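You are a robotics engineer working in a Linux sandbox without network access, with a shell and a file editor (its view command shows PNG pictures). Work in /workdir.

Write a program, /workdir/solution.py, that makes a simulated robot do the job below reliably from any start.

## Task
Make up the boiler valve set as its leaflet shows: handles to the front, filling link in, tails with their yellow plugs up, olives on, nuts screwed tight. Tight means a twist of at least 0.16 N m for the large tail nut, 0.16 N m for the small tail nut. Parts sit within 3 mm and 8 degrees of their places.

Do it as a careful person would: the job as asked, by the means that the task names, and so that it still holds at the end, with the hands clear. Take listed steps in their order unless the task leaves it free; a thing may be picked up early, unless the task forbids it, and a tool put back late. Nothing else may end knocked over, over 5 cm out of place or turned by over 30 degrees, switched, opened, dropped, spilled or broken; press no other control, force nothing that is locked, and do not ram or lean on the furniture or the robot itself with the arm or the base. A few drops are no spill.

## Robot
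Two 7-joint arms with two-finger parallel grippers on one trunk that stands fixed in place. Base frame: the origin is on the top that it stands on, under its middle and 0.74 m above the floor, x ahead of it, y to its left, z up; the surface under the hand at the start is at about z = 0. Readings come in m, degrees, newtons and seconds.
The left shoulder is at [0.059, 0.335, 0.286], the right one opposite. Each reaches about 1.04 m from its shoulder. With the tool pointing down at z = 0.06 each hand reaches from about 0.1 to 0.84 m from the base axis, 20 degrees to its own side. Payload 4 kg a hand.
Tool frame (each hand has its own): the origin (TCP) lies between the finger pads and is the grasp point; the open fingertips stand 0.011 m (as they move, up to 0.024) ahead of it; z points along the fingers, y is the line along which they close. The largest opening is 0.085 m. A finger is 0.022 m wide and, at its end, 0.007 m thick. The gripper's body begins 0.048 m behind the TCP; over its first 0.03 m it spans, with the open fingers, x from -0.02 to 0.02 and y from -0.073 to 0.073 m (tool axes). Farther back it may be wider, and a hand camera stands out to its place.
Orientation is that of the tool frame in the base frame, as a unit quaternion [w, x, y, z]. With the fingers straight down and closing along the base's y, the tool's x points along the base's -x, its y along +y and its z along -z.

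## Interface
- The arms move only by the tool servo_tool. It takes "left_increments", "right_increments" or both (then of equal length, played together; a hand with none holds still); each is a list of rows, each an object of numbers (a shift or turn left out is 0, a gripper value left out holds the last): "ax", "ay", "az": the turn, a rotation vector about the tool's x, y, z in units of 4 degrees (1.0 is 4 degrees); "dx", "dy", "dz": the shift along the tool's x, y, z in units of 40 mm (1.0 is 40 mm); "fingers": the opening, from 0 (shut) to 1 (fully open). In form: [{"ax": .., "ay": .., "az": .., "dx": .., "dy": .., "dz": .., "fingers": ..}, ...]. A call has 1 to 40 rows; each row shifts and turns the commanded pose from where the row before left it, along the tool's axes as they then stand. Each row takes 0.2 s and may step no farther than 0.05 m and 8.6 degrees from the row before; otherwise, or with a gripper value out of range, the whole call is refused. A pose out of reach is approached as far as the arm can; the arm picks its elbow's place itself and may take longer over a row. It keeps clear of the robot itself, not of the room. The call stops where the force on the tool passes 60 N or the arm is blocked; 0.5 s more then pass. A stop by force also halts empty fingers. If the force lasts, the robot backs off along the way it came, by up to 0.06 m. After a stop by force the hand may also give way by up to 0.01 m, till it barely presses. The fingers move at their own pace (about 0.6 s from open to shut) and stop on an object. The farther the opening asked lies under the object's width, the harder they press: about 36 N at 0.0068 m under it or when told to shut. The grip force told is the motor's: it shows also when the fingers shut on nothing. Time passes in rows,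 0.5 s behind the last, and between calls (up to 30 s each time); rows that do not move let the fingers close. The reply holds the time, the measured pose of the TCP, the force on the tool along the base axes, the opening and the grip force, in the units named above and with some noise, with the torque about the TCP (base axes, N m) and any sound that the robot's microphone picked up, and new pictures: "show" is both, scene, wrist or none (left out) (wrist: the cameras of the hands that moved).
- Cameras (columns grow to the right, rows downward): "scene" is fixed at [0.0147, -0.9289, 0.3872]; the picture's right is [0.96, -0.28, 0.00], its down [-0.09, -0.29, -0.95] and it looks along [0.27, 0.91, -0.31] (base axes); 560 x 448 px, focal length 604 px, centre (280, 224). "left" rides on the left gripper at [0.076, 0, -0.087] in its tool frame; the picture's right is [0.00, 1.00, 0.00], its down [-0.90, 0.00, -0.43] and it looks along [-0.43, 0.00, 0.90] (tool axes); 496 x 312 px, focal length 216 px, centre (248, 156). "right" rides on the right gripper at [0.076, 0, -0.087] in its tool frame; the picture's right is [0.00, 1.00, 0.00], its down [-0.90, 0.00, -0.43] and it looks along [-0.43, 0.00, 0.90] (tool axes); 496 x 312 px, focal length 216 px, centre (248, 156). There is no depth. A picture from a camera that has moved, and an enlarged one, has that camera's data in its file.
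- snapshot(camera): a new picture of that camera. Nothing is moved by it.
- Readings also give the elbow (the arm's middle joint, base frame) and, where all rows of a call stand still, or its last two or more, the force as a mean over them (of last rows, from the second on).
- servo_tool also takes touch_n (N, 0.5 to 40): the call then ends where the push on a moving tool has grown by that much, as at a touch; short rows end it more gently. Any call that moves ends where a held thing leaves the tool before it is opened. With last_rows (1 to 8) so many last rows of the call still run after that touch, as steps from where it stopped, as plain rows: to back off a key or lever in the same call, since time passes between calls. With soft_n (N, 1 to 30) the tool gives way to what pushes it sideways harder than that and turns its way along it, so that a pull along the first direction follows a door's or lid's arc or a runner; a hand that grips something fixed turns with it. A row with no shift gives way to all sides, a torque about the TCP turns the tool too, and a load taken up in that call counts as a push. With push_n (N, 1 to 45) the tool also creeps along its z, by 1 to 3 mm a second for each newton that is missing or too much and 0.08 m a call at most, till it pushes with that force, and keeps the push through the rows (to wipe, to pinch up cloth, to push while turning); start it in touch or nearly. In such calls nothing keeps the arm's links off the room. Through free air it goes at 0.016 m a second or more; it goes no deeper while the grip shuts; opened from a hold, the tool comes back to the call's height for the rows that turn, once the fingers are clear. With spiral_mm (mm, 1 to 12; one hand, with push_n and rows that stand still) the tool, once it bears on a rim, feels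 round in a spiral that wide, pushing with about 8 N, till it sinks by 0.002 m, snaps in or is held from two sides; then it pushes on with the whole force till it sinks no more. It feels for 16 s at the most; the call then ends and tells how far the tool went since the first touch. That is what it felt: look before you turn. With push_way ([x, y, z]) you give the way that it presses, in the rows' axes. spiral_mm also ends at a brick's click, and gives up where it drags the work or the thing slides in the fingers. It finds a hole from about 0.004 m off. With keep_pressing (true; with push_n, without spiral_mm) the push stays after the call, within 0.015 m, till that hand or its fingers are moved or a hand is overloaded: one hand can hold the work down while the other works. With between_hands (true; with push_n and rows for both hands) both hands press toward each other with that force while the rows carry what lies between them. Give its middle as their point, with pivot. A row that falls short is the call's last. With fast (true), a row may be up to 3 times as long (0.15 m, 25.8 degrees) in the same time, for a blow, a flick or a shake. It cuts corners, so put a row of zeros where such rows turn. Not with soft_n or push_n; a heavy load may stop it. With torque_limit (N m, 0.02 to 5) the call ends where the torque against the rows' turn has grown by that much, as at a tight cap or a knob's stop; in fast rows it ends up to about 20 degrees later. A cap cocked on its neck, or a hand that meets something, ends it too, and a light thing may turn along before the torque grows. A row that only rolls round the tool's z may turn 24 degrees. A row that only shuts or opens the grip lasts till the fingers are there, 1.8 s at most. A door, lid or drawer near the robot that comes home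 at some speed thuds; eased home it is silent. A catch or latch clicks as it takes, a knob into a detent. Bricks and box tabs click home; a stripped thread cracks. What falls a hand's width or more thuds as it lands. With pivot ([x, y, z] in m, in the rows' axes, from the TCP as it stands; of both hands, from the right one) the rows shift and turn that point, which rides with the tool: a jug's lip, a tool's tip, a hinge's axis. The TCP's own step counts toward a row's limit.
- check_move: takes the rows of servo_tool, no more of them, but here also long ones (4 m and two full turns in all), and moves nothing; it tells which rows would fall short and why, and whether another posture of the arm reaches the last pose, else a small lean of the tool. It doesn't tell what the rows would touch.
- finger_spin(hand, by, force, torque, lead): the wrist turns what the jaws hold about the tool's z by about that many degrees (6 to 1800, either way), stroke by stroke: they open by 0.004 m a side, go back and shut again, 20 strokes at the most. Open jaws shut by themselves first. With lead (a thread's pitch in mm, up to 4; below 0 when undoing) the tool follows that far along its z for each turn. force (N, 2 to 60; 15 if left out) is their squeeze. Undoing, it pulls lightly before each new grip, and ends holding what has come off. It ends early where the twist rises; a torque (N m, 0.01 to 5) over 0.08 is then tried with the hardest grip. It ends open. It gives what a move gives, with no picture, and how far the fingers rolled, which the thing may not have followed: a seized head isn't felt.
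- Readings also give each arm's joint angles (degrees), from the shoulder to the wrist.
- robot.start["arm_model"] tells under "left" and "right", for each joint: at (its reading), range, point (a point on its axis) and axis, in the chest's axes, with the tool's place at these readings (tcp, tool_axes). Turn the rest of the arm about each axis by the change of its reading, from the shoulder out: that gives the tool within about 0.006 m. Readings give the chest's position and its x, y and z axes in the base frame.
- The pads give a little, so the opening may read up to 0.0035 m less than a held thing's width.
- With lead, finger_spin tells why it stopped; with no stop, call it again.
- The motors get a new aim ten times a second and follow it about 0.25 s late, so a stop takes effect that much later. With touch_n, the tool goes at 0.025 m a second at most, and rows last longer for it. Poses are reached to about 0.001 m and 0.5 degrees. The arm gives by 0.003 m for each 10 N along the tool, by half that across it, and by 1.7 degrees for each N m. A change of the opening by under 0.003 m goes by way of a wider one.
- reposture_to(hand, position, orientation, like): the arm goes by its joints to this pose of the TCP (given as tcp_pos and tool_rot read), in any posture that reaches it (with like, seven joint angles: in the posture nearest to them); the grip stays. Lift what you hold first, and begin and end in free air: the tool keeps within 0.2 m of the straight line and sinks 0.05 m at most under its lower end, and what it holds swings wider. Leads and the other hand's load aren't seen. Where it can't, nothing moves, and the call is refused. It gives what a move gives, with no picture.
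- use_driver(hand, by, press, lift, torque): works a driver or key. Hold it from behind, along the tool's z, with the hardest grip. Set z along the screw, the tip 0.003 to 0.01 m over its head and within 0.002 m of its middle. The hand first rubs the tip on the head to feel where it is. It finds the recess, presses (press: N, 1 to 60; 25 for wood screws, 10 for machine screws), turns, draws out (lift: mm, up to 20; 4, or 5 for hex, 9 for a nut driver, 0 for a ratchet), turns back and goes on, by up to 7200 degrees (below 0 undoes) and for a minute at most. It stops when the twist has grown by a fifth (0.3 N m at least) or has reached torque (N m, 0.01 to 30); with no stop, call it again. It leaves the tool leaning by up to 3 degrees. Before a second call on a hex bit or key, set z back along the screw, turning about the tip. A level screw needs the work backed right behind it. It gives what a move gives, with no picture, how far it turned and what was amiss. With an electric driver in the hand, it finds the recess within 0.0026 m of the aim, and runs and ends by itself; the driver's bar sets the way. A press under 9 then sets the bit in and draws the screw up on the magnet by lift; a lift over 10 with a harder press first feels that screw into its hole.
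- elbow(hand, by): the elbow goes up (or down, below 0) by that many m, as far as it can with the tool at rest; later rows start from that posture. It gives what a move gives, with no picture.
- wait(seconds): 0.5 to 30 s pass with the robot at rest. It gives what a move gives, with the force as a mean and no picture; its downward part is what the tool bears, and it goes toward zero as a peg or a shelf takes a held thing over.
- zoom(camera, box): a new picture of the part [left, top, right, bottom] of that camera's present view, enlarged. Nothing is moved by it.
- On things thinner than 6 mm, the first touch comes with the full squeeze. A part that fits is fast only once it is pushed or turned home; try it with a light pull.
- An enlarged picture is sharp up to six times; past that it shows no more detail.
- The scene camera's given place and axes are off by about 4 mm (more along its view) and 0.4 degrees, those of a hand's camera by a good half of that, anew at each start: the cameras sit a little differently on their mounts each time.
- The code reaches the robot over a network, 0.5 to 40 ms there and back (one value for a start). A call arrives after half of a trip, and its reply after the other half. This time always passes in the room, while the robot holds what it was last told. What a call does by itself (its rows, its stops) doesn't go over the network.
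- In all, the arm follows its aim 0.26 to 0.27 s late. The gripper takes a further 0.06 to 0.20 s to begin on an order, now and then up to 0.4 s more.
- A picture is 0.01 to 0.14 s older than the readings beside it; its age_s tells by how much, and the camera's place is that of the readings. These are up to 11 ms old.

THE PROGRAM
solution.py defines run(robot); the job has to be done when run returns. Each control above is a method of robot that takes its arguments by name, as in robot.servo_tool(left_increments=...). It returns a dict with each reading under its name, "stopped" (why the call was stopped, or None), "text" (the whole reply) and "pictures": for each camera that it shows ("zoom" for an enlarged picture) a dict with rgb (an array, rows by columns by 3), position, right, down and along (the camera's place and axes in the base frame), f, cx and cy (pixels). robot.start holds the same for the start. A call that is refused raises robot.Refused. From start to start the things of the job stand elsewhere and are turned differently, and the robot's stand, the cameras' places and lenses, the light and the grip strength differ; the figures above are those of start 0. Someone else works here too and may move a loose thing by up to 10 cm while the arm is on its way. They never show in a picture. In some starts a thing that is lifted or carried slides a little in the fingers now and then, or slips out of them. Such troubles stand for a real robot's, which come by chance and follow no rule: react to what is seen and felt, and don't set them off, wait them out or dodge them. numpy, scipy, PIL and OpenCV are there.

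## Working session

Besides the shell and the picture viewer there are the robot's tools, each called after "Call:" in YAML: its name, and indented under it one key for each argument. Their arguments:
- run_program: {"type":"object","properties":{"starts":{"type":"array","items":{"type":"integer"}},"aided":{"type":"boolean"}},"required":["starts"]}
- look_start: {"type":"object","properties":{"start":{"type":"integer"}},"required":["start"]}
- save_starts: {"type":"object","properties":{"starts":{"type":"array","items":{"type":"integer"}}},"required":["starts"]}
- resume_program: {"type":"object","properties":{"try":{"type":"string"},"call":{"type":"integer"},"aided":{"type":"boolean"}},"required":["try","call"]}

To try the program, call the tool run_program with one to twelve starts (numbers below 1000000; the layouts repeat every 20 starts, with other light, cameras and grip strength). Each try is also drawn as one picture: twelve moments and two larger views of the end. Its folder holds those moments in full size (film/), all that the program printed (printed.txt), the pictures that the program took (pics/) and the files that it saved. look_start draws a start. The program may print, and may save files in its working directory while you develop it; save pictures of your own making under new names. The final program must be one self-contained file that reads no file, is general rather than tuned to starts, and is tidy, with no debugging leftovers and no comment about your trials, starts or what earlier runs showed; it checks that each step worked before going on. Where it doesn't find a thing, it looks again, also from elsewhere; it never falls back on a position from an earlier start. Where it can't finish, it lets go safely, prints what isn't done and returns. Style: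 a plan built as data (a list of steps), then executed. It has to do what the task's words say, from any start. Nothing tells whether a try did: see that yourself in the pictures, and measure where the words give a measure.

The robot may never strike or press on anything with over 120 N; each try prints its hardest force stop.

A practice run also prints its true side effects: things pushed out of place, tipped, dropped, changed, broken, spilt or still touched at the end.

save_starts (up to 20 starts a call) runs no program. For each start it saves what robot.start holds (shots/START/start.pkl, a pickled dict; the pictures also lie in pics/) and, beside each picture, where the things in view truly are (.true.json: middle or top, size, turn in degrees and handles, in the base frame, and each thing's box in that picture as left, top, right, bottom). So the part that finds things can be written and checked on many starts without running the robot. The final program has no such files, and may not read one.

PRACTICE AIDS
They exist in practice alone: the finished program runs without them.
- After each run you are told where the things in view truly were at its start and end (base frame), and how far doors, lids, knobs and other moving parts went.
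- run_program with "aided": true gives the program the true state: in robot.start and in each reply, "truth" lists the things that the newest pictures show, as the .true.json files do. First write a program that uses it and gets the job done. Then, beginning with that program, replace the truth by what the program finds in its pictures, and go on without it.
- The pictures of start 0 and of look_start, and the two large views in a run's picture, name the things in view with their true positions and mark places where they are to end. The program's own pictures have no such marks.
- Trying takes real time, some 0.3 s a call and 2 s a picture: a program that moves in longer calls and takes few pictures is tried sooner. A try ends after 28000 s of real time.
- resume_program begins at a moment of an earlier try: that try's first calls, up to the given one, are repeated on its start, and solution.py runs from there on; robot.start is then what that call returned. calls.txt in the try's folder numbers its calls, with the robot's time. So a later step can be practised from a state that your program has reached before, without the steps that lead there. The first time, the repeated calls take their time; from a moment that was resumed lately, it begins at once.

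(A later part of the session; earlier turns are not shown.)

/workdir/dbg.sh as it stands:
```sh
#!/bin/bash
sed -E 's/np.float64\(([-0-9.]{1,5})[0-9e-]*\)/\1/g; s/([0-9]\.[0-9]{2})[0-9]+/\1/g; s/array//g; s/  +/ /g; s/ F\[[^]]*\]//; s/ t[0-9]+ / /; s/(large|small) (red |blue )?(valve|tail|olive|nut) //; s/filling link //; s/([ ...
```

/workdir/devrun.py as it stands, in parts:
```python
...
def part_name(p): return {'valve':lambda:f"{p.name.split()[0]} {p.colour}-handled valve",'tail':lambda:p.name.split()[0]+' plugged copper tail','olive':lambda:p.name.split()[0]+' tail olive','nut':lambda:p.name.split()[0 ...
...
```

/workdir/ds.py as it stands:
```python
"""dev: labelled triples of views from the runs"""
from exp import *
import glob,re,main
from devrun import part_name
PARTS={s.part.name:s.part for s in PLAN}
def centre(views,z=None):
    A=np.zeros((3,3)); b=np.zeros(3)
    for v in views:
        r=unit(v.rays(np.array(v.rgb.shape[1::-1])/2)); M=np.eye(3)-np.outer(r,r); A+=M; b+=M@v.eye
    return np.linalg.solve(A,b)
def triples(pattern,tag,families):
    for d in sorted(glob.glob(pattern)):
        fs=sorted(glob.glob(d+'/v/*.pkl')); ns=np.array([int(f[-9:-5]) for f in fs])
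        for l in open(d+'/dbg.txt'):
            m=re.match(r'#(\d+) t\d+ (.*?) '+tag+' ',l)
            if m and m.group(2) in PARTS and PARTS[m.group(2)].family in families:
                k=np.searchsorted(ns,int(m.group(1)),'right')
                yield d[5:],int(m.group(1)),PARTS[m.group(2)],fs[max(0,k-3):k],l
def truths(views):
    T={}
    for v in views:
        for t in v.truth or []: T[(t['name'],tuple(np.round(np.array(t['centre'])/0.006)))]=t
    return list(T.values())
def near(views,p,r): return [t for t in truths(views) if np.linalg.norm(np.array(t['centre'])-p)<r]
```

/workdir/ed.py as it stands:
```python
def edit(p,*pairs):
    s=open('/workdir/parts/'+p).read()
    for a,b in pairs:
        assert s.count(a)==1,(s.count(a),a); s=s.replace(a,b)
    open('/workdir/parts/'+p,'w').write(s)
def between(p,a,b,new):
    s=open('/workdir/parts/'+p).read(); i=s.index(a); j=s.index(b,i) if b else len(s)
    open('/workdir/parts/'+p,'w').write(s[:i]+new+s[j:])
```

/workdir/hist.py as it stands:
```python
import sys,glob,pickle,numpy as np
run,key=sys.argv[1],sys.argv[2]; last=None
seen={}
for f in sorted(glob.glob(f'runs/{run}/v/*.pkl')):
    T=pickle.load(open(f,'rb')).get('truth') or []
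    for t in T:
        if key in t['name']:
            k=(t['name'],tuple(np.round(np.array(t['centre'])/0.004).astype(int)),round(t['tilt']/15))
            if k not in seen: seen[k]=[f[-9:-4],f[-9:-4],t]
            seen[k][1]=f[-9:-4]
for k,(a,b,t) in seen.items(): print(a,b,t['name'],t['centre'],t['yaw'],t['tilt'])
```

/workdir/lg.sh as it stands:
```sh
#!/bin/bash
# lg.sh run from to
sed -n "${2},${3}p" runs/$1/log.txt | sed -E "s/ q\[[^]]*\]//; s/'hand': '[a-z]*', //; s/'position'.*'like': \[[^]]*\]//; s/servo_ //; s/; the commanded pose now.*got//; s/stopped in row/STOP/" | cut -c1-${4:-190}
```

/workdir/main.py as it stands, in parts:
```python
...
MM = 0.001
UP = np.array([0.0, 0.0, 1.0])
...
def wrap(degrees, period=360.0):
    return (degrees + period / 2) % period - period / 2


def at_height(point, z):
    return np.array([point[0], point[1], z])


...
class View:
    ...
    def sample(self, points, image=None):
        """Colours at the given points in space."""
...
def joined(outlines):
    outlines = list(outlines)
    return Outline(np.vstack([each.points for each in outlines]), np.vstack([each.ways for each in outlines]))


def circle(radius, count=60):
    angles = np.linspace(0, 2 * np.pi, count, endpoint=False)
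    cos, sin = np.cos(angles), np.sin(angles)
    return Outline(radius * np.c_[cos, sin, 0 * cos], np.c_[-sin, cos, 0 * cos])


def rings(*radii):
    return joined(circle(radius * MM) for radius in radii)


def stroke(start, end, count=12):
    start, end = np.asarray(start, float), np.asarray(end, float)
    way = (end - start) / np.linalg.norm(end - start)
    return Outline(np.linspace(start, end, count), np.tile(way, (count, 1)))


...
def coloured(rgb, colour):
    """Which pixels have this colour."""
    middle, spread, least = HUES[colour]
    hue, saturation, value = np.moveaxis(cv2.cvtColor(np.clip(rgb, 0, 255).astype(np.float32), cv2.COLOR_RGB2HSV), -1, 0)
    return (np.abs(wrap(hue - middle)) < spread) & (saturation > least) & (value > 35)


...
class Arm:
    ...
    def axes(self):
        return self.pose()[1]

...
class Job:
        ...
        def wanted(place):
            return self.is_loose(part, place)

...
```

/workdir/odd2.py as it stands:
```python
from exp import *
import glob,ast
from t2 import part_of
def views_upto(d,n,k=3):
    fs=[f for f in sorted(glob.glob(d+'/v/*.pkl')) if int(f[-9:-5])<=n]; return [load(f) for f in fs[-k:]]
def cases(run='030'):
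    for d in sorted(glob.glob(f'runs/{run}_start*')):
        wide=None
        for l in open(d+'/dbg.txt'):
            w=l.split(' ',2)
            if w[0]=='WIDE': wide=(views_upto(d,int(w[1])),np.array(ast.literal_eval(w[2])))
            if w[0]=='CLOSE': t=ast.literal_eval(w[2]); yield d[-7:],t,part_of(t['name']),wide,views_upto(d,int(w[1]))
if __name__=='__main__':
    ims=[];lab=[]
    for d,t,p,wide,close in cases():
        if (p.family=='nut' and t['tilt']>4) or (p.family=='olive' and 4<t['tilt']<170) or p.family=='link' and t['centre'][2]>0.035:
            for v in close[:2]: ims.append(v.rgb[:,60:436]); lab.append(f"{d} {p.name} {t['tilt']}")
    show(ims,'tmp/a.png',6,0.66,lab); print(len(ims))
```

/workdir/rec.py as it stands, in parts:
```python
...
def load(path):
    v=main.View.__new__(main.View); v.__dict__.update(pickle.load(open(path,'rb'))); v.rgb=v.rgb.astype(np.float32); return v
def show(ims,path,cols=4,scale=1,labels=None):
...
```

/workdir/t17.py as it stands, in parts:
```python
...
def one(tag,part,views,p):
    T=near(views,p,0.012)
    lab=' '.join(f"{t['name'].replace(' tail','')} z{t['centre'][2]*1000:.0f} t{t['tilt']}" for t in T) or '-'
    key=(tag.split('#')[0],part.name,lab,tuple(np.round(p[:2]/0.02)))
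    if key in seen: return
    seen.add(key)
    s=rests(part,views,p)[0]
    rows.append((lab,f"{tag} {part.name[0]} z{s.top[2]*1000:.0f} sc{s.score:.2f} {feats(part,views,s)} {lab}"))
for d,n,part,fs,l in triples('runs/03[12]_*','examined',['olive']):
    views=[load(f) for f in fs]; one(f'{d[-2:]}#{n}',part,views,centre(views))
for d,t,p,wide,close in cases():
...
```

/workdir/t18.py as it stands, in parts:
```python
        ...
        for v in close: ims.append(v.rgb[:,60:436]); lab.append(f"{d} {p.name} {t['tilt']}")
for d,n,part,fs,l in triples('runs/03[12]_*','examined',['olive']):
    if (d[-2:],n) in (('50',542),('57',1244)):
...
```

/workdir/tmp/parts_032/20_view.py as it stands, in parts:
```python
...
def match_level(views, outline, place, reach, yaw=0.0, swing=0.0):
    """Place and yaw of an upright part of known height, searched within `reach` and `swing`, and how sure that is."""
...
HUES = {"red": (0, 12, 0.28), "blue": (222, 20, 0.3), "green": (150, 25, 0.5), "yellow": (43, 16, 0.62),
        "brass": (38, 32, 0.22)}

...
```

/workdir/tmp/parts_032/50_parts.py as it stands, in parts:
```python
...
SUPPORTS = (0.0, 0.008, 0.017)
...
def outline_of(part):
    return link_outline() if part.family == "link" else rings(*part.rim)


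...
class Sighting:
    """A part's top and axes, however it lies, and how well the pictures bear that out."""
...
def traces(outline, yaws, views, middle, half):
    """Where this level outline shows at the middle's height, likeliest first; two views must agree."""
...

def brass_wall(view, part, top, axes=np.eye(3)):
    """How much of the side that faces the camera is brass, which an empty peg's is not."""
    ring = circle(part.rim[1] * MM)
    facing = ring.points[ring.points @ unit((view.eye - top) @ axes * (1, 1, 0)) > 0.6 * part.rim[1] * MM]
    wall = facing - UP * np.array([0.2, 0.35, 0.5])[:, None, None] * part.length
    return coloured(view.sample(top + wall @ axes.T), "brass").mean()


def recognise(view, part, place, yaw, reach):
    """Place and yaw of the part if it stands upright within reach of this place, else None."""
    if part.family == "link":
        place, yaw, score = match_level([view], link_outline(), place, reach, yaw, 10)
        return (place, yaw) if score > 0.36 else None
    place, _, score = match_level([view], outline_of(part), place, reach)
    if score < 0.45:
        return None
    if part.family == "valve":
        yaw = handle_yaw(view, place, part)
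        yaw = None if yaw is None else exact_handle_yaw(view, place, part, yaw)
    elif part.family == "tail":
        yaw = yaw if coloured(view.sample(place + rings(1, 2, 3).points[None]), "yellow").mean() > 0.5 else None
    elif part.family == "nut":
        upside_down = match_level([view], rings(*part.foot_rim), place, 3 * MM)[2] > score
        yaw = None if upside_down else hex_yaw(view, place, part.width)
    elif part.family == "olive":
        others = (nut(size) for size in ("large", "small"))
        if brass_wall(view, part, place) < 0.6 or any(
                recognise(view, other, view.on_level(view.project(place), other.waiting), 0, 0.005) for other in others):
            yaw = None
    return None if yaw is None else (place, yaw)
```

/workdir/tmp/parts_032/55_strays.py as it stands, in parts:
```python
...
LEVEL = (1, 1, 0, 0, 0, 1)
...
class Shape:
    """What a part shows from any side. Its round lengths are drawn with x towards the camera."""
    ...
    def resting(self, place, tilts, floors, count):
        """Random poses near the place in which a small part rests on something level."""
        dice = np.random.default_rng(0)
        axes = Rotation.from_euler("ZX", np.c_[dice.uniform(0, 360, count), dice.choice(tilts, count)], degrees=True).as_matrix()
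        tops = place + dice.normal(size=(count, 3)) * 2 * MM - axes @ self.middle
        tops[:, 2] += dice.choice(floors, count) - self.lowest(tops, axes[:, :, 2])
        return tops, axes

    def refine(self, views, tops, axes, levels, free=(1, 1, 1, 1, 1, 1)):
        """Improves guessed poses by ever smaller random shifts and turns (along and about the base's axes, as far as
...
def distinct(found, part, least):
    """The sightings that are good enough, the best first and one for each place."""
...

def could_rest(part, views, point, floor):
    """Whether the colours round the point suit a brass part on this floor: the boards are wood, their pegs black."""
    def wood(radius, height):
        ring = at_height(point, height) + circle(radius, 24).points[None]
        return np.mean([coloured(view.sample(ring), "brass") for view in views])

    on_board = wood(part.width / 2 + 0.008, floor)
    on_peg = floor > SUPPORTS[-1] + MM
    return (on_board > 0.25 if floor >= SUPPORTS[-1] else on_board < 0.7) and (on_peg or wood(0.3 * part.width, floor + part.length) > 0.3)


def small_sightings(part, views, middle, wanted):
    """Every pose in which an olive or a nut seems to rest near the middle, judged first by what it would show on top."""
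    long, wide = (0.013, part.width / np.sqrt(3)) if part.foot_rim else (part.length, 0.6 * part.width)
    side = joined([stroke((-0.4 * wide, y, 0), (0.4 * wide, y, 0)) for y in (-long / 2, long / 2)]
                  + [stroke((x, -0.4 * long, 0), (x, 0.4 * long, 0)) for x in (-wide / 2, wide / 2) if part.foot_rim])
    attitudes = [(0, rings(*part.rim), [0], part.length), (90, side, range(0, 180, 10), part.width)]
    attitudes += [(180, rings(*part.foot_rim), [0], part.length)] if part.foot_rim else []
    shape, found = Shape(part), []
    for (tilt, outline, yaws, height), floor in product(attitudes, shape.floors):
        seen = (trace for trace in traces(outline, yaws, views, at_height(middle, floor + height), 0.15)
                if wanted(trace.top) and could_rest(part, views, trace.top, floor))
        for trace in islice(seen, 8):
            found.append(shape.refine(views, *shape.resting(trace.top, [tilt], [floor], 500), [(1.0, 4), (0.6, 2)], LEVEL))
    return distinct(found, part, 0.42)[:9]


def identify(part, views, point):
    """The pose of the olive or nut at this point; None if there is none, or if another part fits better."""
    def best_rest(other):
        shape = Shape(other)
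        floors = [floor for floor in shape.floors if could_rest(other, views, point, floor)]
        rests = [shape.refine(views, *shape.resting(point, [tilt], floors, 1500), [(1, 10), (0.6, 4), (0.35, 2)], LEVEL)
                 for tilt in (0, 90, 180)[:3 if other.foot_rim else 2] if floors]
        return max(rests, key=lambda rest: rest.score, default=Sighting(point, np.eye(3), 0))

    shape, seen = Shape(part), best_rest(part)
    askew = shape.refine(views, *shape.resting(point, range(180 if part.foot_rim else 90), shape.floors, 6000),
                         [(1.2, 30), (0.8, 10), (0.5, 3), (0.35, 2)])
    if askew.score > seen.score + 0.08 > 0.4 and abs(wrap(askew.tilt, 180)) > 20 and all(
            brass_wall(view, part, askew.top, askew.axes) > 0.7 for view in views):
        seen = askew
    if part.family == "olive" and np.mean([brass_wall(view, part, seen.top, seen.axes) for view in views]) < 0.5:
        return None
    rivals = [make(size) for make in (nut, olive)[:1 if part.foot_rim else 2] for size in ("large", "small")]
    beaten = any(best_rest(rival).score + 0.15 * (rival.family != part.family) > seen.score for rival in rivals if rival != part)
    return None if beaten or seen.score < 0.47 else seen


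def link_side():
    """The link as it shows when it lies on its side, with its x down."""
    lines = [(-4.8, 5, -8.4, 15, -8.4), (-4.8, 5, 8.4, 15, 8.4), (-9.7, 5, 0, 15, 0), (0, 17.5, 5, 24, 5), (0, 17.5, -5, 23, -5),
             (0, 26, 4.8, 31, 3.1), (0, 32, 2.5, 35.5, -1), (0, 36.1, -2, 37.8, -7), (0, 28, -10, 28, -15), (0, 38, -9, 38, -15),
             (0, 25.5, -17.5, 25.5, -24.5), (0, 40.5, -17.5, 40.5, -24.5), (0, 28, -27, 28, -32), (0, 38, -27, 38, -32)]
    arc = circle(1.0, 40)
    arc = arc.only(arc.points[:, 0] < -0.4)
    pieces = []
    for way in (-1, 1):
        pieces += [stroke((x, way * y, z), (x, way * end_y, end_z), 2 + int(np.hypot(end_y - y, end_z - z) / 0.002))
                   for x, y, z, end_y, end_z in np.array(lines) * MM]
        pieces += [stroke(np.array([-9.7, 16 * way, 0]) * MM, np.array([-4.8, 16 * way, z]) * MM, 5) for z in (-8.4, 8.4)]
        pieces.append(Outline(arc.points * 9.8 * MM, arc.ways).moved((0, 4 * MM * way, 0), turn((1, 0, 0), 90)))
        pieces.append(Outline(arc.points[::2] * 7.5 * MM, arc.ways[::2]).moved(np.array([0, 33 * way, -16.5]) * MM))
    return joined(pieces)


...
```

View /workdir/tmp/a.png

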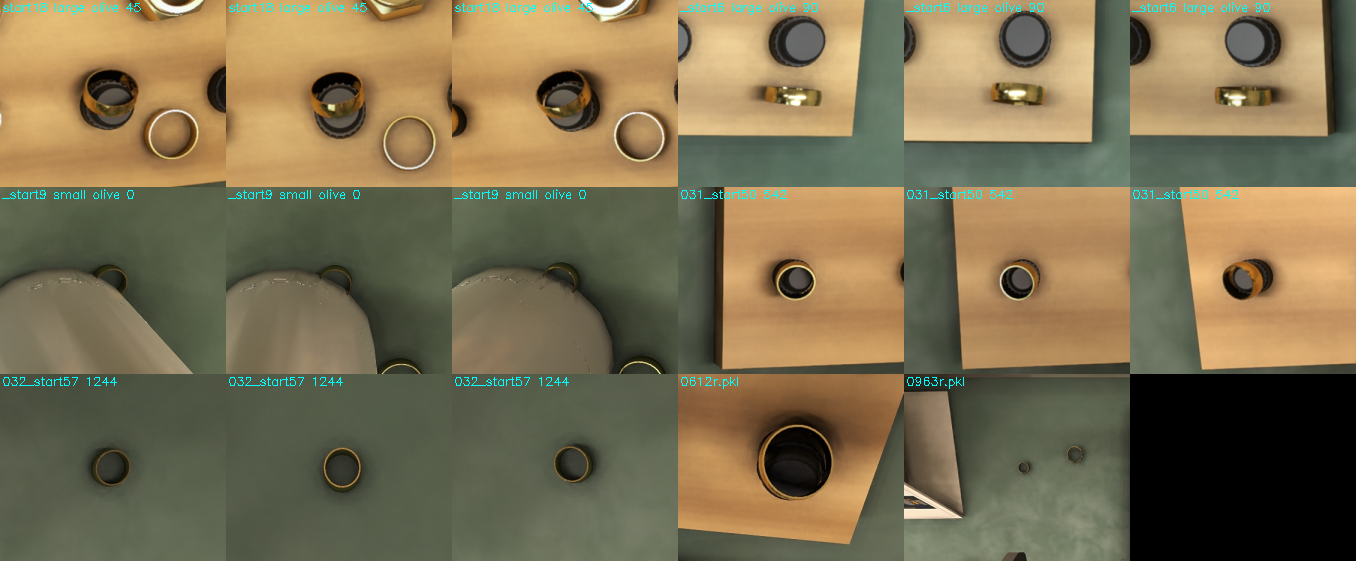

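```bash
cd /workdir && ./dbg.sh 032_start62 200 | awk '/^#1047/{f=1} f' | head -12; ./lg.sh 032_start62 1050 1062 200; python3 hist.py 032_start62 "large tail olive" | tail -4; echo; ./dbg.sh 032_start56 220 | awk '/DROP 4/{f=1} f' | grep -v -E "confirm.*None|strays.*\[\]$|truth" | head -24; python3 hist.py 032_start56 link
```

```text
#1047 examined w85.1 ([291, -140, 7. ], 0, 0.81)
at place 4: there is no bare table to set a part down on
#1051 trouble w85.1 there is no bare table to set a part down on
#1067 strays w85.1 ([296, -132, 181], [([289, -140, 7. ], 0, 0.62)]
 truth [[292, -141, 4], 0)]
#1082 examined w85.1 ([291, -140, 7. ], 0, 0.79)
at place 4: there is no bare table to set a part down on
#1086 trouble w85.1 there is no bare table to set a part down on
#1102 strays w85.1 ([296, -132, 181], [([291, -141, 7. ], 0, 0.62)]
 truth [[292, -141, 4], 0)]
#1117 examined w85.1 ([291, -140, 7. ], 0, 0.79)
at place 4: there is no bare table to set a part down on
#1050 1372.8 r n2  p[499.9, -340.1, 290.0] F[0.5, 0.1, -0.2] T[0.01, -0.02, -0.02] w85.1 g0.0 J[5, 9, 8, 102, -3, 54, 4]  {'stops so far': 1}
#1051 1373.5 r n1 {'show': 'wrist'} p[499.9, -340.0, 290.0] F[0.4, -0.3, 1.0] T[0.01, 0.0, -0.01] w85.1 g0.0 J[5, 9, 8, 102, -3, 54, 4]  {'stops so far': 1}
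#1052 1374.7 r n3  p[499.9, -340.0, 290.0] F[0.0, 1.0, 0.3] T[0.0, -0.02, 0.0] w85.1 g0.1 J[5, 9, 8, 102, -3, 54, 4]  {'stops so far': 1}
#1053 1375.5 r n1  p[499.9, -340.0, 290.0] F[-0.6, -0.1, -0.2] T[0.05, -0.03, 0.03] w85.1 g0.0 J[5, 9, 8, 102, -3, 54, 4]  {'stops so far': 1}
#1054 1380.1 repost r n0 {} p[266.8, 8.4, 290.3] F[0.0, -0.1, -0.3] T[-0.01, 0.01, 0.03] w85.1 g0.0 J[73, 9, 4, 102, 15, 64, -75]  {'stops so far': 1}
#1055 1381.1 r n2  p[267.0, 8.2, 290.2] F[0.6, 1.4, -0.8] T[0.0, 0.02, -0.01] w85.1 g0.2 J[73, 9, 4, 102, 15, 64, -75]  {'stops so far': 1}
#1056 1381.8 r n1  p[267.1, 8.2, 290.2] F[0.5, -0.4, -0.5] T[-0.01, -0.01, 0.02] w85.1 g0.0 J[73, 9, 4, 102, 15, 64, -75]  {'stops so far': 1}
#1057 zoom {'camera': 'right', 'box': [203, 48, 458, 209]}
#1058 1382.7 r n1  p[267.0, 8.2, 290.2] F[-0.7, 0.5, -0.3] T[0.01, 0.01, 0.01] w85.1 g0.1 J[73, 9, 4, 102, 15, 64, -75]  {'stops so far': 1}
#1059 1384.4 repost r n0 {} p[159.7, -132.5, 290.3] F[-0.7, -0.2, 0.0] T[-0.01, 0.03, -0.03] w85.1 g0.0 J[73, -13, -8, 123, 14, 68, -86]  {'stops so far': 1}
#1060 1385.3 r n2  p[160.3, -131.0, 290.0] F[-1.0, 0.2, -0.2] T[-0.01, -0.01, 0.0] w85.1 g0.0 J[73, -13, -8, 123, 14, 69, -86]  {'stops so far': 1}
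#1061 1386.1 r n1  p[160.3, -131.0, 290.1] F[-0.5, -1.1, -0.2] T[0.02, 0.04, -0.02] w85.1 g0.0 J[73, -13, -8, 123, 14, 69, -86]  {'stops so far': 1}
#1062 zoom {'camera': 'right', 'box': [110, 0, 384, 172]}
0476r 0476r large tail olive [0.285, 0.13, 0.195] -86.0 0
0487r 0487r large tail olive [0.286, 0.13, 0.19] -86.0 0
0498r 0544r large tail olive [0.285, 0.13, 0.107] -90.0 0
1179r 1412r large tail olive [0.361, -0.156, 0.004] -100.0 0

DROP 4 odd 0.09
at place 3: dropped
#208 trouble w0.0 dropped
at place 3: the right arm did not get through: out of reach
#213 trouble w85.2 the right arm did not get through: out of reach
at place 3: the filling link is not to be seen standing on its board
#232 trouble w39.9 the filling link is not to be seen standing on its board
#253 strays w85.2 ([283, 276, 143], [([265, 267, 26], 85, 0.26)]
#268 examined w85.1 ([265, 265, 26], 85, 0.43)
#275 rescue w85.0 ([286, 260, 31], -13, -8)
#280 gripped w81.3 err[13.4 -3.1 0.5] yaw-104.0 tilt86
#283 carry w81.3 0.0
#285 set down w81.3 (-93, 76, [-0.63, 0.59, -4.27])
#302 strays w85.2 ([591, 294, 0. ], [([585, 284, 17], 85, 0.37)]
#317 examined w85.2 
#374 strays w85.2 ([515, 230, 50], [([585, 284, 17], 85, 0.32)]
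#389 examined w85.2 
#469 strays w85.2 ([515, 430, 50], [([586, 286, 17], 85, 0.25)]
#484 examined w85.2 
at place 3: the filling link is not to be seen
#532 trouble w85.2 the filling link is not to be seen
#548 strays w85.2 ([591, 294, 0. ], [([585, 284, 17], 85, 0.37)]
#563 examined w85.2 
#620 strays w85.2 ([515, 230, 50], [([586, 285, 9.5 ], 85, 0.32)]
0005r 0202r filling link [0.261, 0.276, 0.029] -98.0 0
0216r 0282l filling link [0.279, 0.262, 0.026] -104.0 85
0292l 0635l filling link [0.589, 0.298, 0.009] -14.0 85
0648l 0854l filling link [0.666, 0.288, 0.009] -12.0 85
```

```bash
cd /workdir && python3 - <<'EOF'
import json,glob,numpy as np
for n in range(20):
    T={}
    for f in glob.glob(f'shots/{n}/pics/*.true.json'):
        d=json.load(open(f)); d=d if isinstance(d,list) else d.get('things',d)
        for t in d: T[t['name']]=t
    if n==0: print(list(T)); print([t for k,t in T.items() if 'leaflet' in k])
    j=[t for k,t in T.items() if 'jig' in k]
    o=np.array(j[0].get('centre',j[0].get('middle'))) if j else None
    print(n,o,[(k[:12],np.round(np.array(t.get('centre',t.get('middle')))-o,2)[:2].tolist(),t.get('yaw')) for k,t in T.items() if o is not None and not any(w in k for w in('valve','tail','link','jig'))])
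EOF
```

```text
['large red-handled valve', 'large plugged copper tail', 'large tail olive', 'small red-handled valve', 'small plugged copper tail', 'small tail olive', 'small blue-handled valve', 'large blue-handled valve', 'filling link', 'large tail nut', 'small tail nut']
[]
0 None []
1 None []
2 None []
3 None []
4 None []
5 None []
6 None []
7 None []
8 None []
9 None []
10 None []
11 None []
12 None []
13 None []
14 None []
15 None []
16 [ 0.335 -0.07   0.028] []
17 None []
18 None []
19 None []
```

```bash
cd /workdir && ./dbg.sh 032_start56 220 | awk '/^#620/{f=1} f' | grep -v -E "confirm.*None|strays.*\[\]$|truth" | head -8; ./lg.sh 032_start56 636 646 190; echo;  ./dbg.sh 032_start62 200 | awk '/^#1117/{f=1} f' | grep -v truth| head -12 | tail -9;  ./lg.sh 032_start62 1160 1172 190; grep -n -i "leaflet\|crate" runs/032_start62/*.txt | head -5 | cut -c1-300
```

```text
#620 strays w85.2 ([515, 230, 50], [([586, 285, 9.5 ], 85, 0.32)]
#635 examined w85.2 ([586, 284, 9.5 ], 85, 0.46)
#638 rescue w85.2 ([591, 308, 17], -104, -26)
at place 3: something is in the way of the filling link
#640 trouble w85.5 something is in the way of the filling link
#658 strays w85.3 ([591, 294, 0. ], [([662, 273, 17], 85, 0.32)]
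#669 examined w85.3 
at place 3: the filling link is not to be seen
#636 1160.1 l n1  p[500.1, 163.2, 289.9] F[0.1, 0.3, -0.6] T[-0.01, 0.01, 0.0] w85.2 g0.1 J[34, 14, 12, 96, 4, 57, -24]  
#637 1166.6 repost l n0 {} p[587.7, 290.9, 260.1] F[0.1, 0.8, -0.6] T[0.01, -0.01, 0.0] w85.2 g0.2 J[36, 34, 30, 77, 10, 71, 90]  
#638 1167.6 l n2  p[587.7, 290.8, 260.3] F[-0.5, -0.1, -1.0] T[0.04, 0.0, -0.01] w85.2 g0.1 J[36, 34, 30, 77, 10, 71, 90]  
#639 1176.5 l n21 {'touch_n': 6} p[586.1, 293.1, 52.2] F[-0.6, 0.3, -0.1] T[0.02, -0.03, 0.01] w85.2 g0.1 J[36, 51, 30, 91, 5, 43, 84]  
#640 1178.8 l n8 {'touch_n': 6} p[592.7, 306.0, 27.2] F[0.5, 0.9, 3.3] T[-0.02, -0.12, 0.01] w85.5 g0.5 J[34, 53, 28, 92, 5, 39, 84] STOP 8 (left hand): the force on the tool changed by as m
#641 1179.9 l n3  p[591.6, 304.9, 27.4] F[-0.9, 0.0, 3.0] T[-0.04, -0.08, -0.03] w85.5 g0.4 J[34, 54, 29, 91, 5, 40, 84]  
#642 1181.3 l n4  p[586.3, 286.6, 67.8] F[0.0, 0.0, 0.8] T[-0.02, 0.0, 0.0] w85.3 g0.0 J[37, 49, 29, 90, 6, 46, 83]  
#643 1183.2 l n7  p[588.5, 284.6, 218.0] F[0.1, 0.4, -0.1] T[0.01, 0.06, -0.04] w85.3 g0.0 J[37, 37, 30, 81, 9, 66, 88]  
#644 1184.2 l n2  p[586.8, 284.4, 258.4] F[-0.1, 0.2, -0.2] T[0.01, 0.01, 0.03] w85.3 g0.1 J[38, 35, 32, 77, 9, 71, 90]  
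#645 1188.5 repost l n0 {} p[500.0, 433.9, 290.2] F[0.3, 0.3, -0.3] T[-0.02, 0.01, 0.01] w85.3 g0.1 J[-11, 11, 6, 100, -7, 56, 20]  
#646 1189.5 l n2  p[500.4, 435.0, 290.2] F[0.3, -1.1, 0.6] T[-0.04, 0.01, 0.02] w85.3 g0.1 J[-11, 11, 6, 99, -7, 56, 21]  

#1137 strays w85.1 ([296, -132, 181], [([290, -141, 7. ], 0, 0.63)]
#1152 examined w85.1 ([291, -140, 7. ], 0, 0.81)
#1159 rescue w38.7 ([291, -140, 25], -62, 0)
at place 4: the fingers did not close on the large olive
#1164 trouble w0.1 the fingers did not close on the large olive
#1174 felt w21.4 False
#1189 strays w84.7 ([296, -132, 181], []
#1198 confirm w44.9 ([282, -402, 32], None)
#1203 confirm w44.9 ([443, -386, 32], None)
#1160 1545.3 r n20 {'touch_n': 6} p[291.4, -141.4, 65.4] F[1.0, 0.1, -0.3] T[-0.01, 0.03, -0.04] w38.7 g0.1 J[39, 26, 0, 132, 1, 23, -102]  {'stops so far': 1}
#1161 1547.5 r n8 {'touch_n': 6} p[291.3, -140.9, 26.3] F[-0.6, 0.2, 0.1] T[0.03, 0.01, -0.01] w38.7 g0.1 J[39, 32, 0, 134, 0, 14, -102]  {'stops so far': 1}
#1162 1548.4 r n2  p[291.4, -141.0, 25.3] F[-0.2, -0.4, -0.5] T[-0.05, 0.04, -0.01] w38.7 g0.1 J[39, 33, 0, 134, 0, 14, -102]  {'stops so far': 1}
#1163 1549.2 r n1  p[291.5, -140.9, 25.4] F[-0.2, -0.2, 0.1] T[-0.01, -0.04, 0.01] w38.7 g0.1 J[39, 33, 0, 134, 0, 14, -102]  {'stops so far': 1}
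#1164 1550.3 r n1  p[291.5, -141.0, 25.3] F[-0.1, 0.1, -0.3] T[0.01, 0.01, -0.02] w0.1 g27.0 J[39, 33, 0, 134, 0, 14, -102]  {'stops so far': 1}
#1165 1551.5 r n3  p[291.5, -140.9, 25.3] F[-0.3, -0.3, 0.1] T[0.03, 0.02, 0.0] w0.1 g27.3 J[39, 33, 0, 134, 0, 14, -102]  {'stops so far': 1}
#1166 1552.4 r n1  p[291.5, -141.0, 25.3] F[-0.2, 0.8, 0.9] T[0.01, 0.02, -0.01] w10.2 g0.0 J[39, 33, 0, 134, 0, 14, -102]  {'stops so far': 1}
#1167 1553.8 r n4  p[291.1, -140.5, 70.4] F[0.1, 0.3, 0.0] T[-0.02, 0.0, 0.01] w10.2 g0.0 J[40, 25, 0, 132, 0, 24, -102]  {'stops so far': 1}
#1168 1555.5 r n6  p[290.5, -141.1, 221.1] F[0.4, 0.3, -0.2] T[-0.02, -0.01, 0.0] w10.2 g0.0 J[40, 5, 0, 119, 0, 56, -102]  {'stops so far': 1}
#1169 1558.2 r n11  p[284.5, -69.4, 236.4] F[0.4, 0.2, -0.9] T[0.01, -0.01, -0.06] w34.7 g0.1 J[41, 10, -9, 110, 2, 60, -52]  {'stops so far': 1}
#1170 1559.0 r n1  p[284.5, -69.6, 236.6] F[0.2, -0.5, 0.9] T[0.01, 0.04, -0.01] w34.7 g0.2 J[41, 10, -9, 110, 2, 60, -52]  {'stops so far': 1}
#1171 zoom {'camera': 'right', 'box': [191, 132, 298, 199]}
#1172 1560.3 r n3  p[294.3, -69.4, 236.7] F[0.1, -0.8, -0.7] T[0.0, 0.02, -0.01] w34.7 g0.0 J[31, 21, -8, 97, -10, 77, -36]  {'stops so far': 1}
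```

```bash
cd /workdir && cat ed.py && python3 - <<'EOF'
from ed import *
between('parts/50_parts.py','def brass_wall','def recognise','''def could_rest(part, views, top, axes):
    """Whether the colours suit an olive or a nut in this pose: the boards are wood, and their bare pegs are dark."""
    ring = circle(1.0, 36).points[None]
    floor = top[2] - part.length * max(axes[2, 2], 0) - part.width / 2 * np.hypot(*axes[:2, 2])
    around = np.vstack([view.sample(at_height(top, min(floor, SUPPORTS[-1])) + ring * (part.width / 2 + 0.008)) for view in views])
    wood = coloured(around, "brass").mean()
    if floor < SUPPORTS[-1] - 0.004:
        return wood < 0.7
    rim = np.vstack([view.sample(top + ring @ axes.T * part.rim[0] * MM) for view in views])
    return wood > 0.25 and np.percentile(rim.mean(-1), 75) > 0.75 * np.median(around.mean(-1))


''')
edit('parts/50_parts.py',('if brass_wall(view, part, place) < 0.6 or any(','if not could_rest(part, [view], place, np.eye(3)) or any('))
between('parts/55_strays.py','def could_rest','def link_side','''def small_sightings(part, views, middle, wanted):
    """Every pose in which an olive or a nut seems to rest near the middle, judged first by what it would show on top."""
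    long, wide = (0.013, part.width / np.sqrt(3)) if part.foot_rim else (part.length, 0.6 * part.width)
    side = joined([stroke((-0.4 * wide, y, 0), (0.4 * wide, y, 0)) for y in (-long / 2, long / 2)]
                  + [stroke((x, -0.4 * long, 0), (x, 0.4 * long, 0)) for x in (-wide / 2, wide / 2) if part.foot_rim])
    attitudes = [(0, rings(*part.rim), [0], part.length), (90, side, range(0, 180, 10), part.width)]
    attitudes += [(180, rings(*part.foot_rim), [0], part.length)] if part.foot_rim else []
    shape, found = Shape(part), []
    for (tilt, outline, yaws, height), floor in product(attitudes, shape.floors):
        seen = (trace for trace in traces(outline, yaws, views, at_height(middle, floor + height), 0.15)
                if wanted(trace.top) and could_rest(part, views, at_height(trace.top, floor + part.length), np.eye(3)))
        for trace in islice(seen, 8):
            found.append(shape.refine(views, *shape.resting(trace.top, [tilt], [floor], 500), [(1.0, 4), (0.6, 2)], LEVEL))
    return distinct([seen for seen in found if could_rest(part, views, seen.top, seen.axes)], part, 0.38)[:9]


def identify(part, views, point):
    """The pose of the olive or nut at this point; None if there is none, or if another part fits better."""
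    def best_rest(other):
        shape = Shape(other)
        rests = [shape.refine(views, *shape.resting(point, [tilt], shape.floors, 1500), [(1, 10), (0.6, 4), (0.35, 2)], LEVEL)
                 for tilt in (0, 90, 180)[:3 if other.foot_rim else 2]]
        return max((rest for rest in rests if could_rest(other, views, rest.top, rest.axes)), key=lambda rest: rest.score,
                   default=Sighting(point, np.eye(3), 0))

    shape, seen = Shape(part), best_rest(part)
    askew = shape.refine(views, *shape.resting(point, range(180 if part.foot_rim else 90), shape.floors, 6000),
                         [(1.2, 30), (0.8, 10), (0.5, 3), (0.35, 2)])
    if askew.score > seen.score + 0.08 and abs(wrap(askew.tilt, 180)) > 15 and could_rest(part, views, askew.top, askew.axes):
        seen = askew
    if seen.score < 0.47:
        return None
    rivals = [make(size) for make in (nut, olive)[:1 if part.foot_rim else 2] for size in ("large", "small")]
    beaten = any(best_rest(rival).score + 0.15 * (rival.family != part.family) > seen.score for rival in rivals if rival != part)
    return None if beaten else seen


''')
EOF
python3 build.py; cat > t19.py <<'EOF'
from ds import *
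from odd2 import cases
import sys,time
seen=set(); k=0; half=int(sys.argv[1]); good=0
def one(tag,part,views,p):
    global k,good
    T=near(views,p,0.014)
    lab=' '.join(f"{t['name'].replace(' tail','')} z{t['centre'][2]*1000:.0f} t{t['tilt']}" for t in T) or '-'
    key=(tag.split('#')[0],part.name,lab,tuple(np.round(p[:2]/0.02)))
    if key in seen or p[2]<-0.1: return
    seen.add(key); k+=1
    if k%2!=half: return
    s=identify(part,views,p); me=[t for t in T if t['name']==part_name(part)]
    ok=(not me and not s) or (me and s and abs(wrap(s.tilt-me[0]['tilt'],180 if part.family=='olive' else 360))<15 and np.linalg.norm(s.top-s.axes[:,2]*part.length/2-me[0]['centre'])<0.004)
    good+=bool(ok)
    if not ok: print(tag,part.name,'|',lab,'|',s and (s.top*1000,round(s.tilt),round(s.score,2)),flush=True)
for d,n,part,fs,l in triples('runs/03[12]_*','examined',['olive','nut']):
    views=[load(f) for f in fs]; one(f'{d[-2:]}#{n}',part,views,centre(views))
for d,t,p,wide,close in cases():
    if p.family!='link': one(d[-2:]+'#',p,close,np.array(t['centre']))
print(good,'good of',k//2,time.process_time())
EOF
export OMP_NUM_THREADS=1; (python3 t19.py 0 > tmp/o0.txt 2>&1 & python3 t19.py 1 > tmp/o1.txt 2>&1; wait); cat tmp/o0.txt tmp/o1.txt
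```

```text
def edit(p,*pairs):
    s=open('/workdir/parts/'+p).read()
    for a,b in pairs:
        assert s.count(a)==1,(s.count(a),a); s=s.replace(a,b)
    open('/workdir/parts/'+p,'w').write(s)
def between(p,a,b,new):
    s=open('/workdir/parts/'+p).read(); i=s.index(a); j=s.index(b,i) if b else len(s)
    open('/workdir/parts/'+p,'w').write(s[:i]+new+s[j:])
43#1223 large nut | - | (array([ 370.27, -412.52,   35.5 ]), 0, 0.62)
44#557 small olive | - | (array([ 212.96, -183.98,   24.  ]), 0, 0.72)
44#645 small olive | - | (array([ 211.63, -246.06,   24.  ]), 0, 0.71)
44#1280 small olive | - | (array([269.22, -15.45,   8.8 ]), 90, 0.5)
55#1402 large olive | - | (array([ 225.35, -456.12,   32.  ]), 0, 0.54)
57#1244 small olive | small olive z4 t180 | None
62#731 small olive | - | (array([ 228.02, -197.04,   24.  ]), 0, 0.74)
62#827 small olive | - | (array([ 254.29, -349.32,   32.  ]), 0, 0.57)
t0# large olive | large olive z4 t180 | None
t6# large olive | large olive z4 t0 | None
t9# large olive | large olive z4 t180 | (array([ 102.27, -435.45,   15.  ]), 0, 0.51)
t9# small olive | small olive z4 t0 | None
54 good of 66 144.232383626
50#542 small olive | small olive z30 t20 | (array([ 180.71, -260.71,   32.  ]), 0, 0.77)
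50#1153 small olive | - | (array([305.15, 212.53,  20.41]), 34, 0.66)
55#1004 large olive | - | (array([ 213.62, -248.65,   17.44]), 88, 0.53)
57#1019 small olive | - | (array([ 194.97, -293.  ,   24.  ]), 0, 0.69)
57#1311 small olive | - | (array([ 203.06, -230.32,   24.  ]), 0, 0.69)
62#782 small olive | - | (array([ 317.05, -347.62,   24.  ]), 0, 0.76)
62#975 small olive | - | (array([ 227.74, -289.21,   32.  ]), 0, 0.56)
t6# small olive | small olive z4 t180 | None
59 good of 66 170.541507269Traceback (most recent call last):
  File "<stdin>", line 2, in <module>
  File "/workdir/ed.py", line 7, in between
    s=open('/workdir/parts/'+p).read(); i=s.index(a); j=s.index(b,i) if b else len(s)
      ~~~~^^^^^^^^^^^^^^^^^^^^^
FileNotFoundError: [Errno 2] No such file or directory: '/workdir/parts/parts/50_parts.py'
```

```bash
cd /workdir && python3 - <<'EOF'
from ed import *
between('50_parts.py','def brass_wall','def recognise','''def could_rest(part, views, top, axes):
    """Whether the colours suit an olive or a nut in this pose: the boards are wood, and their bare pegs are dark."""
    ring = circle(1.0, 36).points[None]
    floor = top[2] - part.length * max(axes[2, 2], 0) - part.width / 2 * np.hypot(*axes[:2, 2])
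    around = np.vstack([view.sample(at_height(top, min(floor, SUPPORTS[-1])) + ring * (part.width / 2 + 0.008)) for view in views])
    wood = coloured(around, "brass").mean()
    if floor < SUPPORTS[-1] - 0.004:
        return wood < 0.7
    rim = np.vstack([view.sample(top + ring @ axes.T * part.rim[0] * MM) for view in views])
    return wood > 0.25 and np.percentile(rim.mean(-1), 75) > 0.75 * np.median(around.mean(-1))


''')
edit('50_parts.py',('if brass_wall(view, part, place) < 0.6 or any(','if not could_rest(part, [view], place, np.eye(3)) or any('))
between('55_strays.py','def could_rest','def link_side','''def small_sightings(part, views, middle, wanted):
    """Every pose in which an olive or a nut seems to rest near the middle, judged first by what it would show on top."""
    long, wide = (0.013, part.width / np.sqrt(3)) if part.foot_rim else (part.length, 0.6 * part.width)
    side = joined([stroke((-0.4 * wide, y, 0), (0.4 * wide, y, 0)) for y in (-long / 2, long / 2)]
                  + [stroke((x, -0.4 * long, 0), (x, 0.4 * long, 0)) for x in (-wide / 2, wide / 2) if part.foot_rim])
    attitudes = [(0, rings(*part.rim), [0], part.length), (90, side, range(0, 180, 10), part.width)]
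    attitudes += [(180, rings(*part.foot_rim), [0], part.length)] if part.foot_rim else []
    shape, found = Shape(part), []
    for (tilt, outline, yaws, height), floor in product(attitudes, shape.floors):
        seen = (trace for trace in traces(outline, yaws, views, at_height(middle, floor + height), 0.15)
                if wanted(trace.top) and could_rest(part, views, at_height(trace.top, floor + part.length), np.eye(3)))
        for trace in islice(seen, 8):
            found.append(shape.refine(views, *shape.resting(trace.top, [tilt], [floor], 500), [(1.0, 4), (0.6, 2)], LEVEL))
    return distinct([seen for seen in found if could_rest(part, views, seen.top, seen.axes)], part, 0.38)[:9]


def identify(part, views, point):
    """The pose of the olive or nut at this point; None if there is none, or if another part fits better."""
    def best_rest(other):
        shape = Shape(other)
        rests = [shape.refine(views, *shape.resting(point, [tilt], shape.floors, 1500), [(1, 10), (0.6, 4), (0.35, 2)], LEVEL)
                 for tilt in (0, 90, 180)[:3 if other.foot_rim else 2]]
        return max((rest for rest in rests if could_rest(other, views, rest.top, rest.axes)), key=lambda rest: rest.score,
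                   default=Sighting(point, np.eye(3), 0))

    shape, seen = Shape(part), best_rest(part)
    askew = shape.refine(views, *shape.resting(point, range(180 if part.foot_rim else 90), shape.floors, 6000),
                         [(1.2, 30), (0.8, 10), (0.5, 3), (0.35, 2)])
    if askew.score > seen.score + 0.08 and abs(wrap(askew.tilt, 180)) > 15 and could_rest(part, views, askew.top, askew.axes):
        seen = askew
    if seen.score < 0.47:
        return None
    rivals = [make(size) for make in (nut, olive)[:1 if part.foot_rim else 2] for size in ("large", "small")]
    beaten = any(best_rest(rival).score + 0.15 * (rival.family != part.family) > seen.score for rival in rivals if rival != part)
    return None if beaten else seen


''')
EOF
python3 build.py; export OMP_NUM_THREADS=1; (python3 t19.py 0 > tmp/o0.txt 2>&1 & python3 t19.py 1 > tmp/o1.txt 2>&1; wait); cat tmp/o0.txt tmp/o1.txt
```

```text
43#1223 large nut | - | (array([ 370.25, -412.52,   35.5 ]), 0, 0.62)
44#1280 small olive | - | (array([269.23, -15.43,   8.8 ]), 90, 0.51)
t0# large olive | large olive z4 t180 | None
t6# small nut | small nut z26 t180 | (array([ 371. , -358.7,   35.5]), 0, 0.54)
t9# small olive | small olive z4 t0 | None
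61 good of 66 111.003322237
55#1004 large olive | - | (array([ 213.62, -248.65,   17.44]), 88, 0.53)
18# large olive | large olive z28 t45 | None
65 good of 66 127.044537769
```

```bash
cd /workdir && cat > t18.py <<'EOF'
from ds import *
from odd2 import cases
ims=[];lab=[]
for d,t,p,wide,close in cases():
    if (d[-2:],p.name,t['tilt']) in (('t0','large olive',180),('t6','small nut',180)) and (p.family=='nut' or t['centre'][2]<0.006):
        for v in close: ims.append(v.rgb[:,60:436]); lab.append(f"{d} {p.name} {t['tilt']}")
        shape=Shape(p); pt=np.array(t['centre'])
        for tilt in (0,90,180):
            s=shape.refine(close,*shape.resting(pt,[tilt],shape.floors,1500),[(1,10),(0.6,4),(0.35,2)],LEVEL); print(d,p.name,tilt,s.top*1000,round(s.score,2),could_rest(p,close,s.top,s.axes))
for d,n,part,fs,l in triples('runs/03[12]_*','examined',['olive','nut']):
    if (d[-2:],n) in (('43',1223),('44',1280),('55',1004)):
        for f in fs: ims.append(load(f).rgb[:,60:436]); lab.append(f"{d} {n}")
show(ims,'tmp/a.png',6,0.6,lab); print(len(ims))
EOF
OMP_NUM_THREADS=1 python3 t18.py
```

```text
_start0 large olive 0 [ 121.23 -404.52    7.  ] 0.58 False
_start0 large olive 90 [ 110.63 -406.18   12.25] 0.27 False
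_start0 large olive 180 [ 121.59 -404.69    0.  ] 0.64 False
_start6 small nut 0 [ 371.  -358.7   35.5] 0.54 True
_start6 small nut 90 [ 379.37 -364.49   19.85] 0.33 False
_start6 small nut 180 [ 370.99 -358.66   17.  ] 0.65 False
15
```

View /workdir/tmp/a.png

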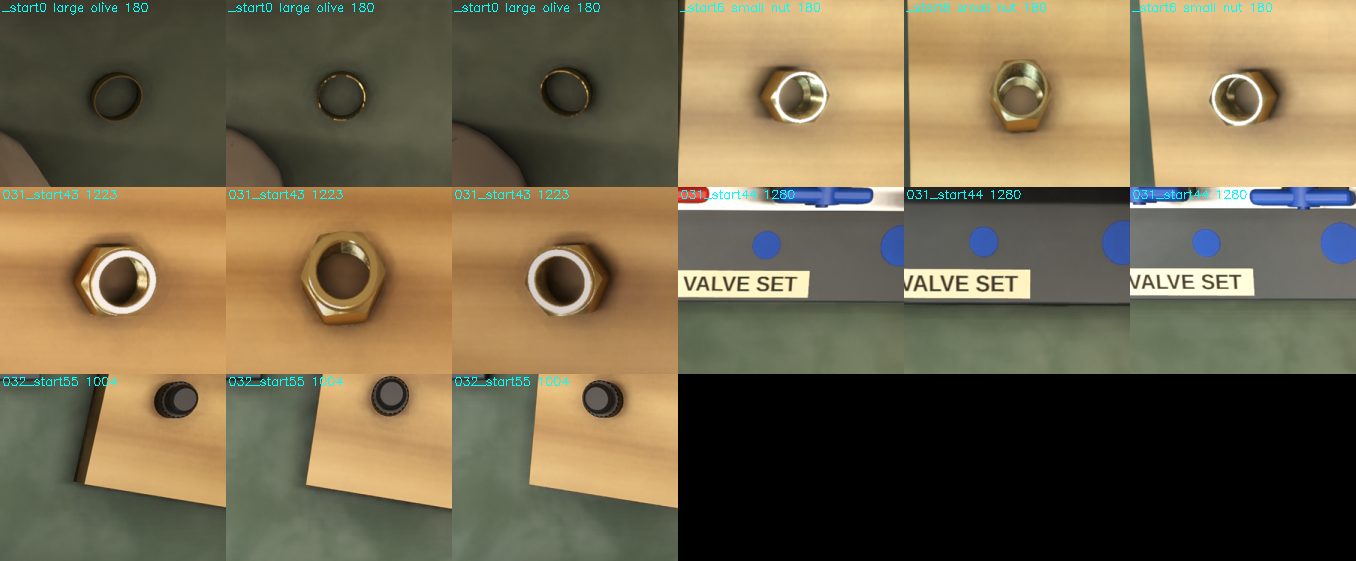

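```bash
cd /workdir && python3 - <<'EOF'
from ed import *
between('50_parts.py','def could_rest','def recognise','''def could_rest(part, views, top, axes):
    """Whether the colours suit an olive or a nut in this pose: the boards are wood, and their bare pegs are dark."""
    ring = circle(1.0, 36).points[None]
    floor = top[2] - part.length * max(axes[2, 2], 0) - part.width / 2 * np.hypot(*axes[:2, 2])
    around = np.vstack([view.sample(at_height(top, min(floor, SUPPORTS[-1])) + ring * (part.width / 2 + 0.008)) for view in views])
    wood = coloured(around, "wood").mean()
    if floor < SUPPORTS[-1] - 0.004:
        return wood < 0.7
    walls = (top + (ring * part.rim[0] * MM - UP * depth) @ axes.T for depth in (0, part.length / 2))
    light = max(np.percentile([view.sample(wall).mean(-1) for view in views], 80) for wall in walls)
    return wood > 0.25 and (part.family == "nut" or light > 0.8 * np.median(around.mean(-1)))


''')
edit('20_view.py',('''        "brass": (38, 32, 0.22)}''','''        "brass": (38, 32, 0.22), "wood": (33, 17, 0.25)}'''))
EOF
python3 build.py; export OMP_NUM_THREADS=1; (python3 t19.py 0 > tmp/o0.txt 2>&1 & python3 t19.py 1 > tmp/o1.txt 2>&1; wait); cat tmp/o0.txt tmp/o1.txt
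cat > t20.py <<'EOF'
from ds import *
rows=[];seen=set()
for d,n,part,fs,l in triples('runs/03[12]_*','confirm',['olive']):
    v=load(fs[-1]); m=re.search(r'\(array\(\[([^\]]*)\]',l); p=np.array([float(x) for x in m.group(1).split(',')])/1000
    me=[t for t in near([v],p,0.012) if t['name']==part_name(part)]
    key=(d,part.name,bool(me),tuple(np.round(p[:2]/0.02)))
    if key in seen: continue
    seen.add(key)
    r=recognise(v,part,p,0,0.008)
    place,_,score=match_level([v],outline_of(part),p,0.008)
    ring=circle(1.0,36).points[None]; around=v.sample(at_height(place,0.017)+ring*(part.width/2+0.008))
    light=max(np.percentile(v.sample(place+ring*part.rim[0]*MM-UP*dd).mean(-1),80) for dd in (0,0.0035))/np.median(around.mean(-1))
    rows.append((bool(me),bool(r),score,light,coloured(around,'wood').mean()))
    if bool(me)!=bool(r): print(d,n,part.name,p,me and me[0]['tilt'],r is not None,rows[-1][2:])
R=np.array(rows)
for m in (1,0):
    X=R[(R[:,0]==m)&(R[:,2]>0.45)]; print(m,len(X),'score',np.percentile(X[:,2],[0,10,50,100]),'light',np.percentile(X[:,3],[0,10,50,90,100]),'wood',X[:,4].min())
EOF
python3 t20.py
```

```text
43#1223 large nut | - | (array([ 370.25, -412.52,   35.5 ]), 0, 0.62)
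44#1280 small olive | - | (array([269.23, -15.43,   8.8 ]), 90, 0.51)
t9# small olive | small olive z4 t0 | None
63 good of 66 118.981665282
55#1004 large olive | - | (array([ 213.62, -248.65,   17.44]), 88, 0.53)
18# large olive | large olive z28 t45 | None
65 good of 66 133.23879087
031_start40 434 small olive [ 0.22 -0.31  0.03] 0 False (0.7326249698526011, np.float32(0.6305464), np.float64(0.9444444444444444))
031_start41 406 small olive [ 0.22 -0.33  0.03] 0 False (0.6608710142031657, np.float32(0.7036546), np.float64(0.8611111111111112))
031_start42 376 large olive [ 0.24 -0.38  0.03] 0 False (0.7166064874126494, np.float32(0.7750122), np.float64(1.0))
032_start52 447 small olive [ 0.24 -0.37  0.03] 0 False (0.7266397521335232, np.float32(0.6538369), np.float64(0.8888888888888888))
032_start55 680 small olive [ 0.25 -0.33  0.03] 0 False (0.6086773341224514, np.float32(0.7551438), np.float64(1.0))
032_start62 436 large olive [ 0.24 -0.32  0.03] 0 False (0.7668467769445271, np.float32(0.7820744), np.float64(0.8611111111111112))
1 49 score [0.57 0.66 0.74 0.88] light [0.63 0.78 1.2  1.63 1.83] wood 0.8055555555555556
0 68 score [0.45 0.48 0.59 0.77] light [0.37 0.52 1.11 2.37 2.84] wood 0.1111111111111111
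```

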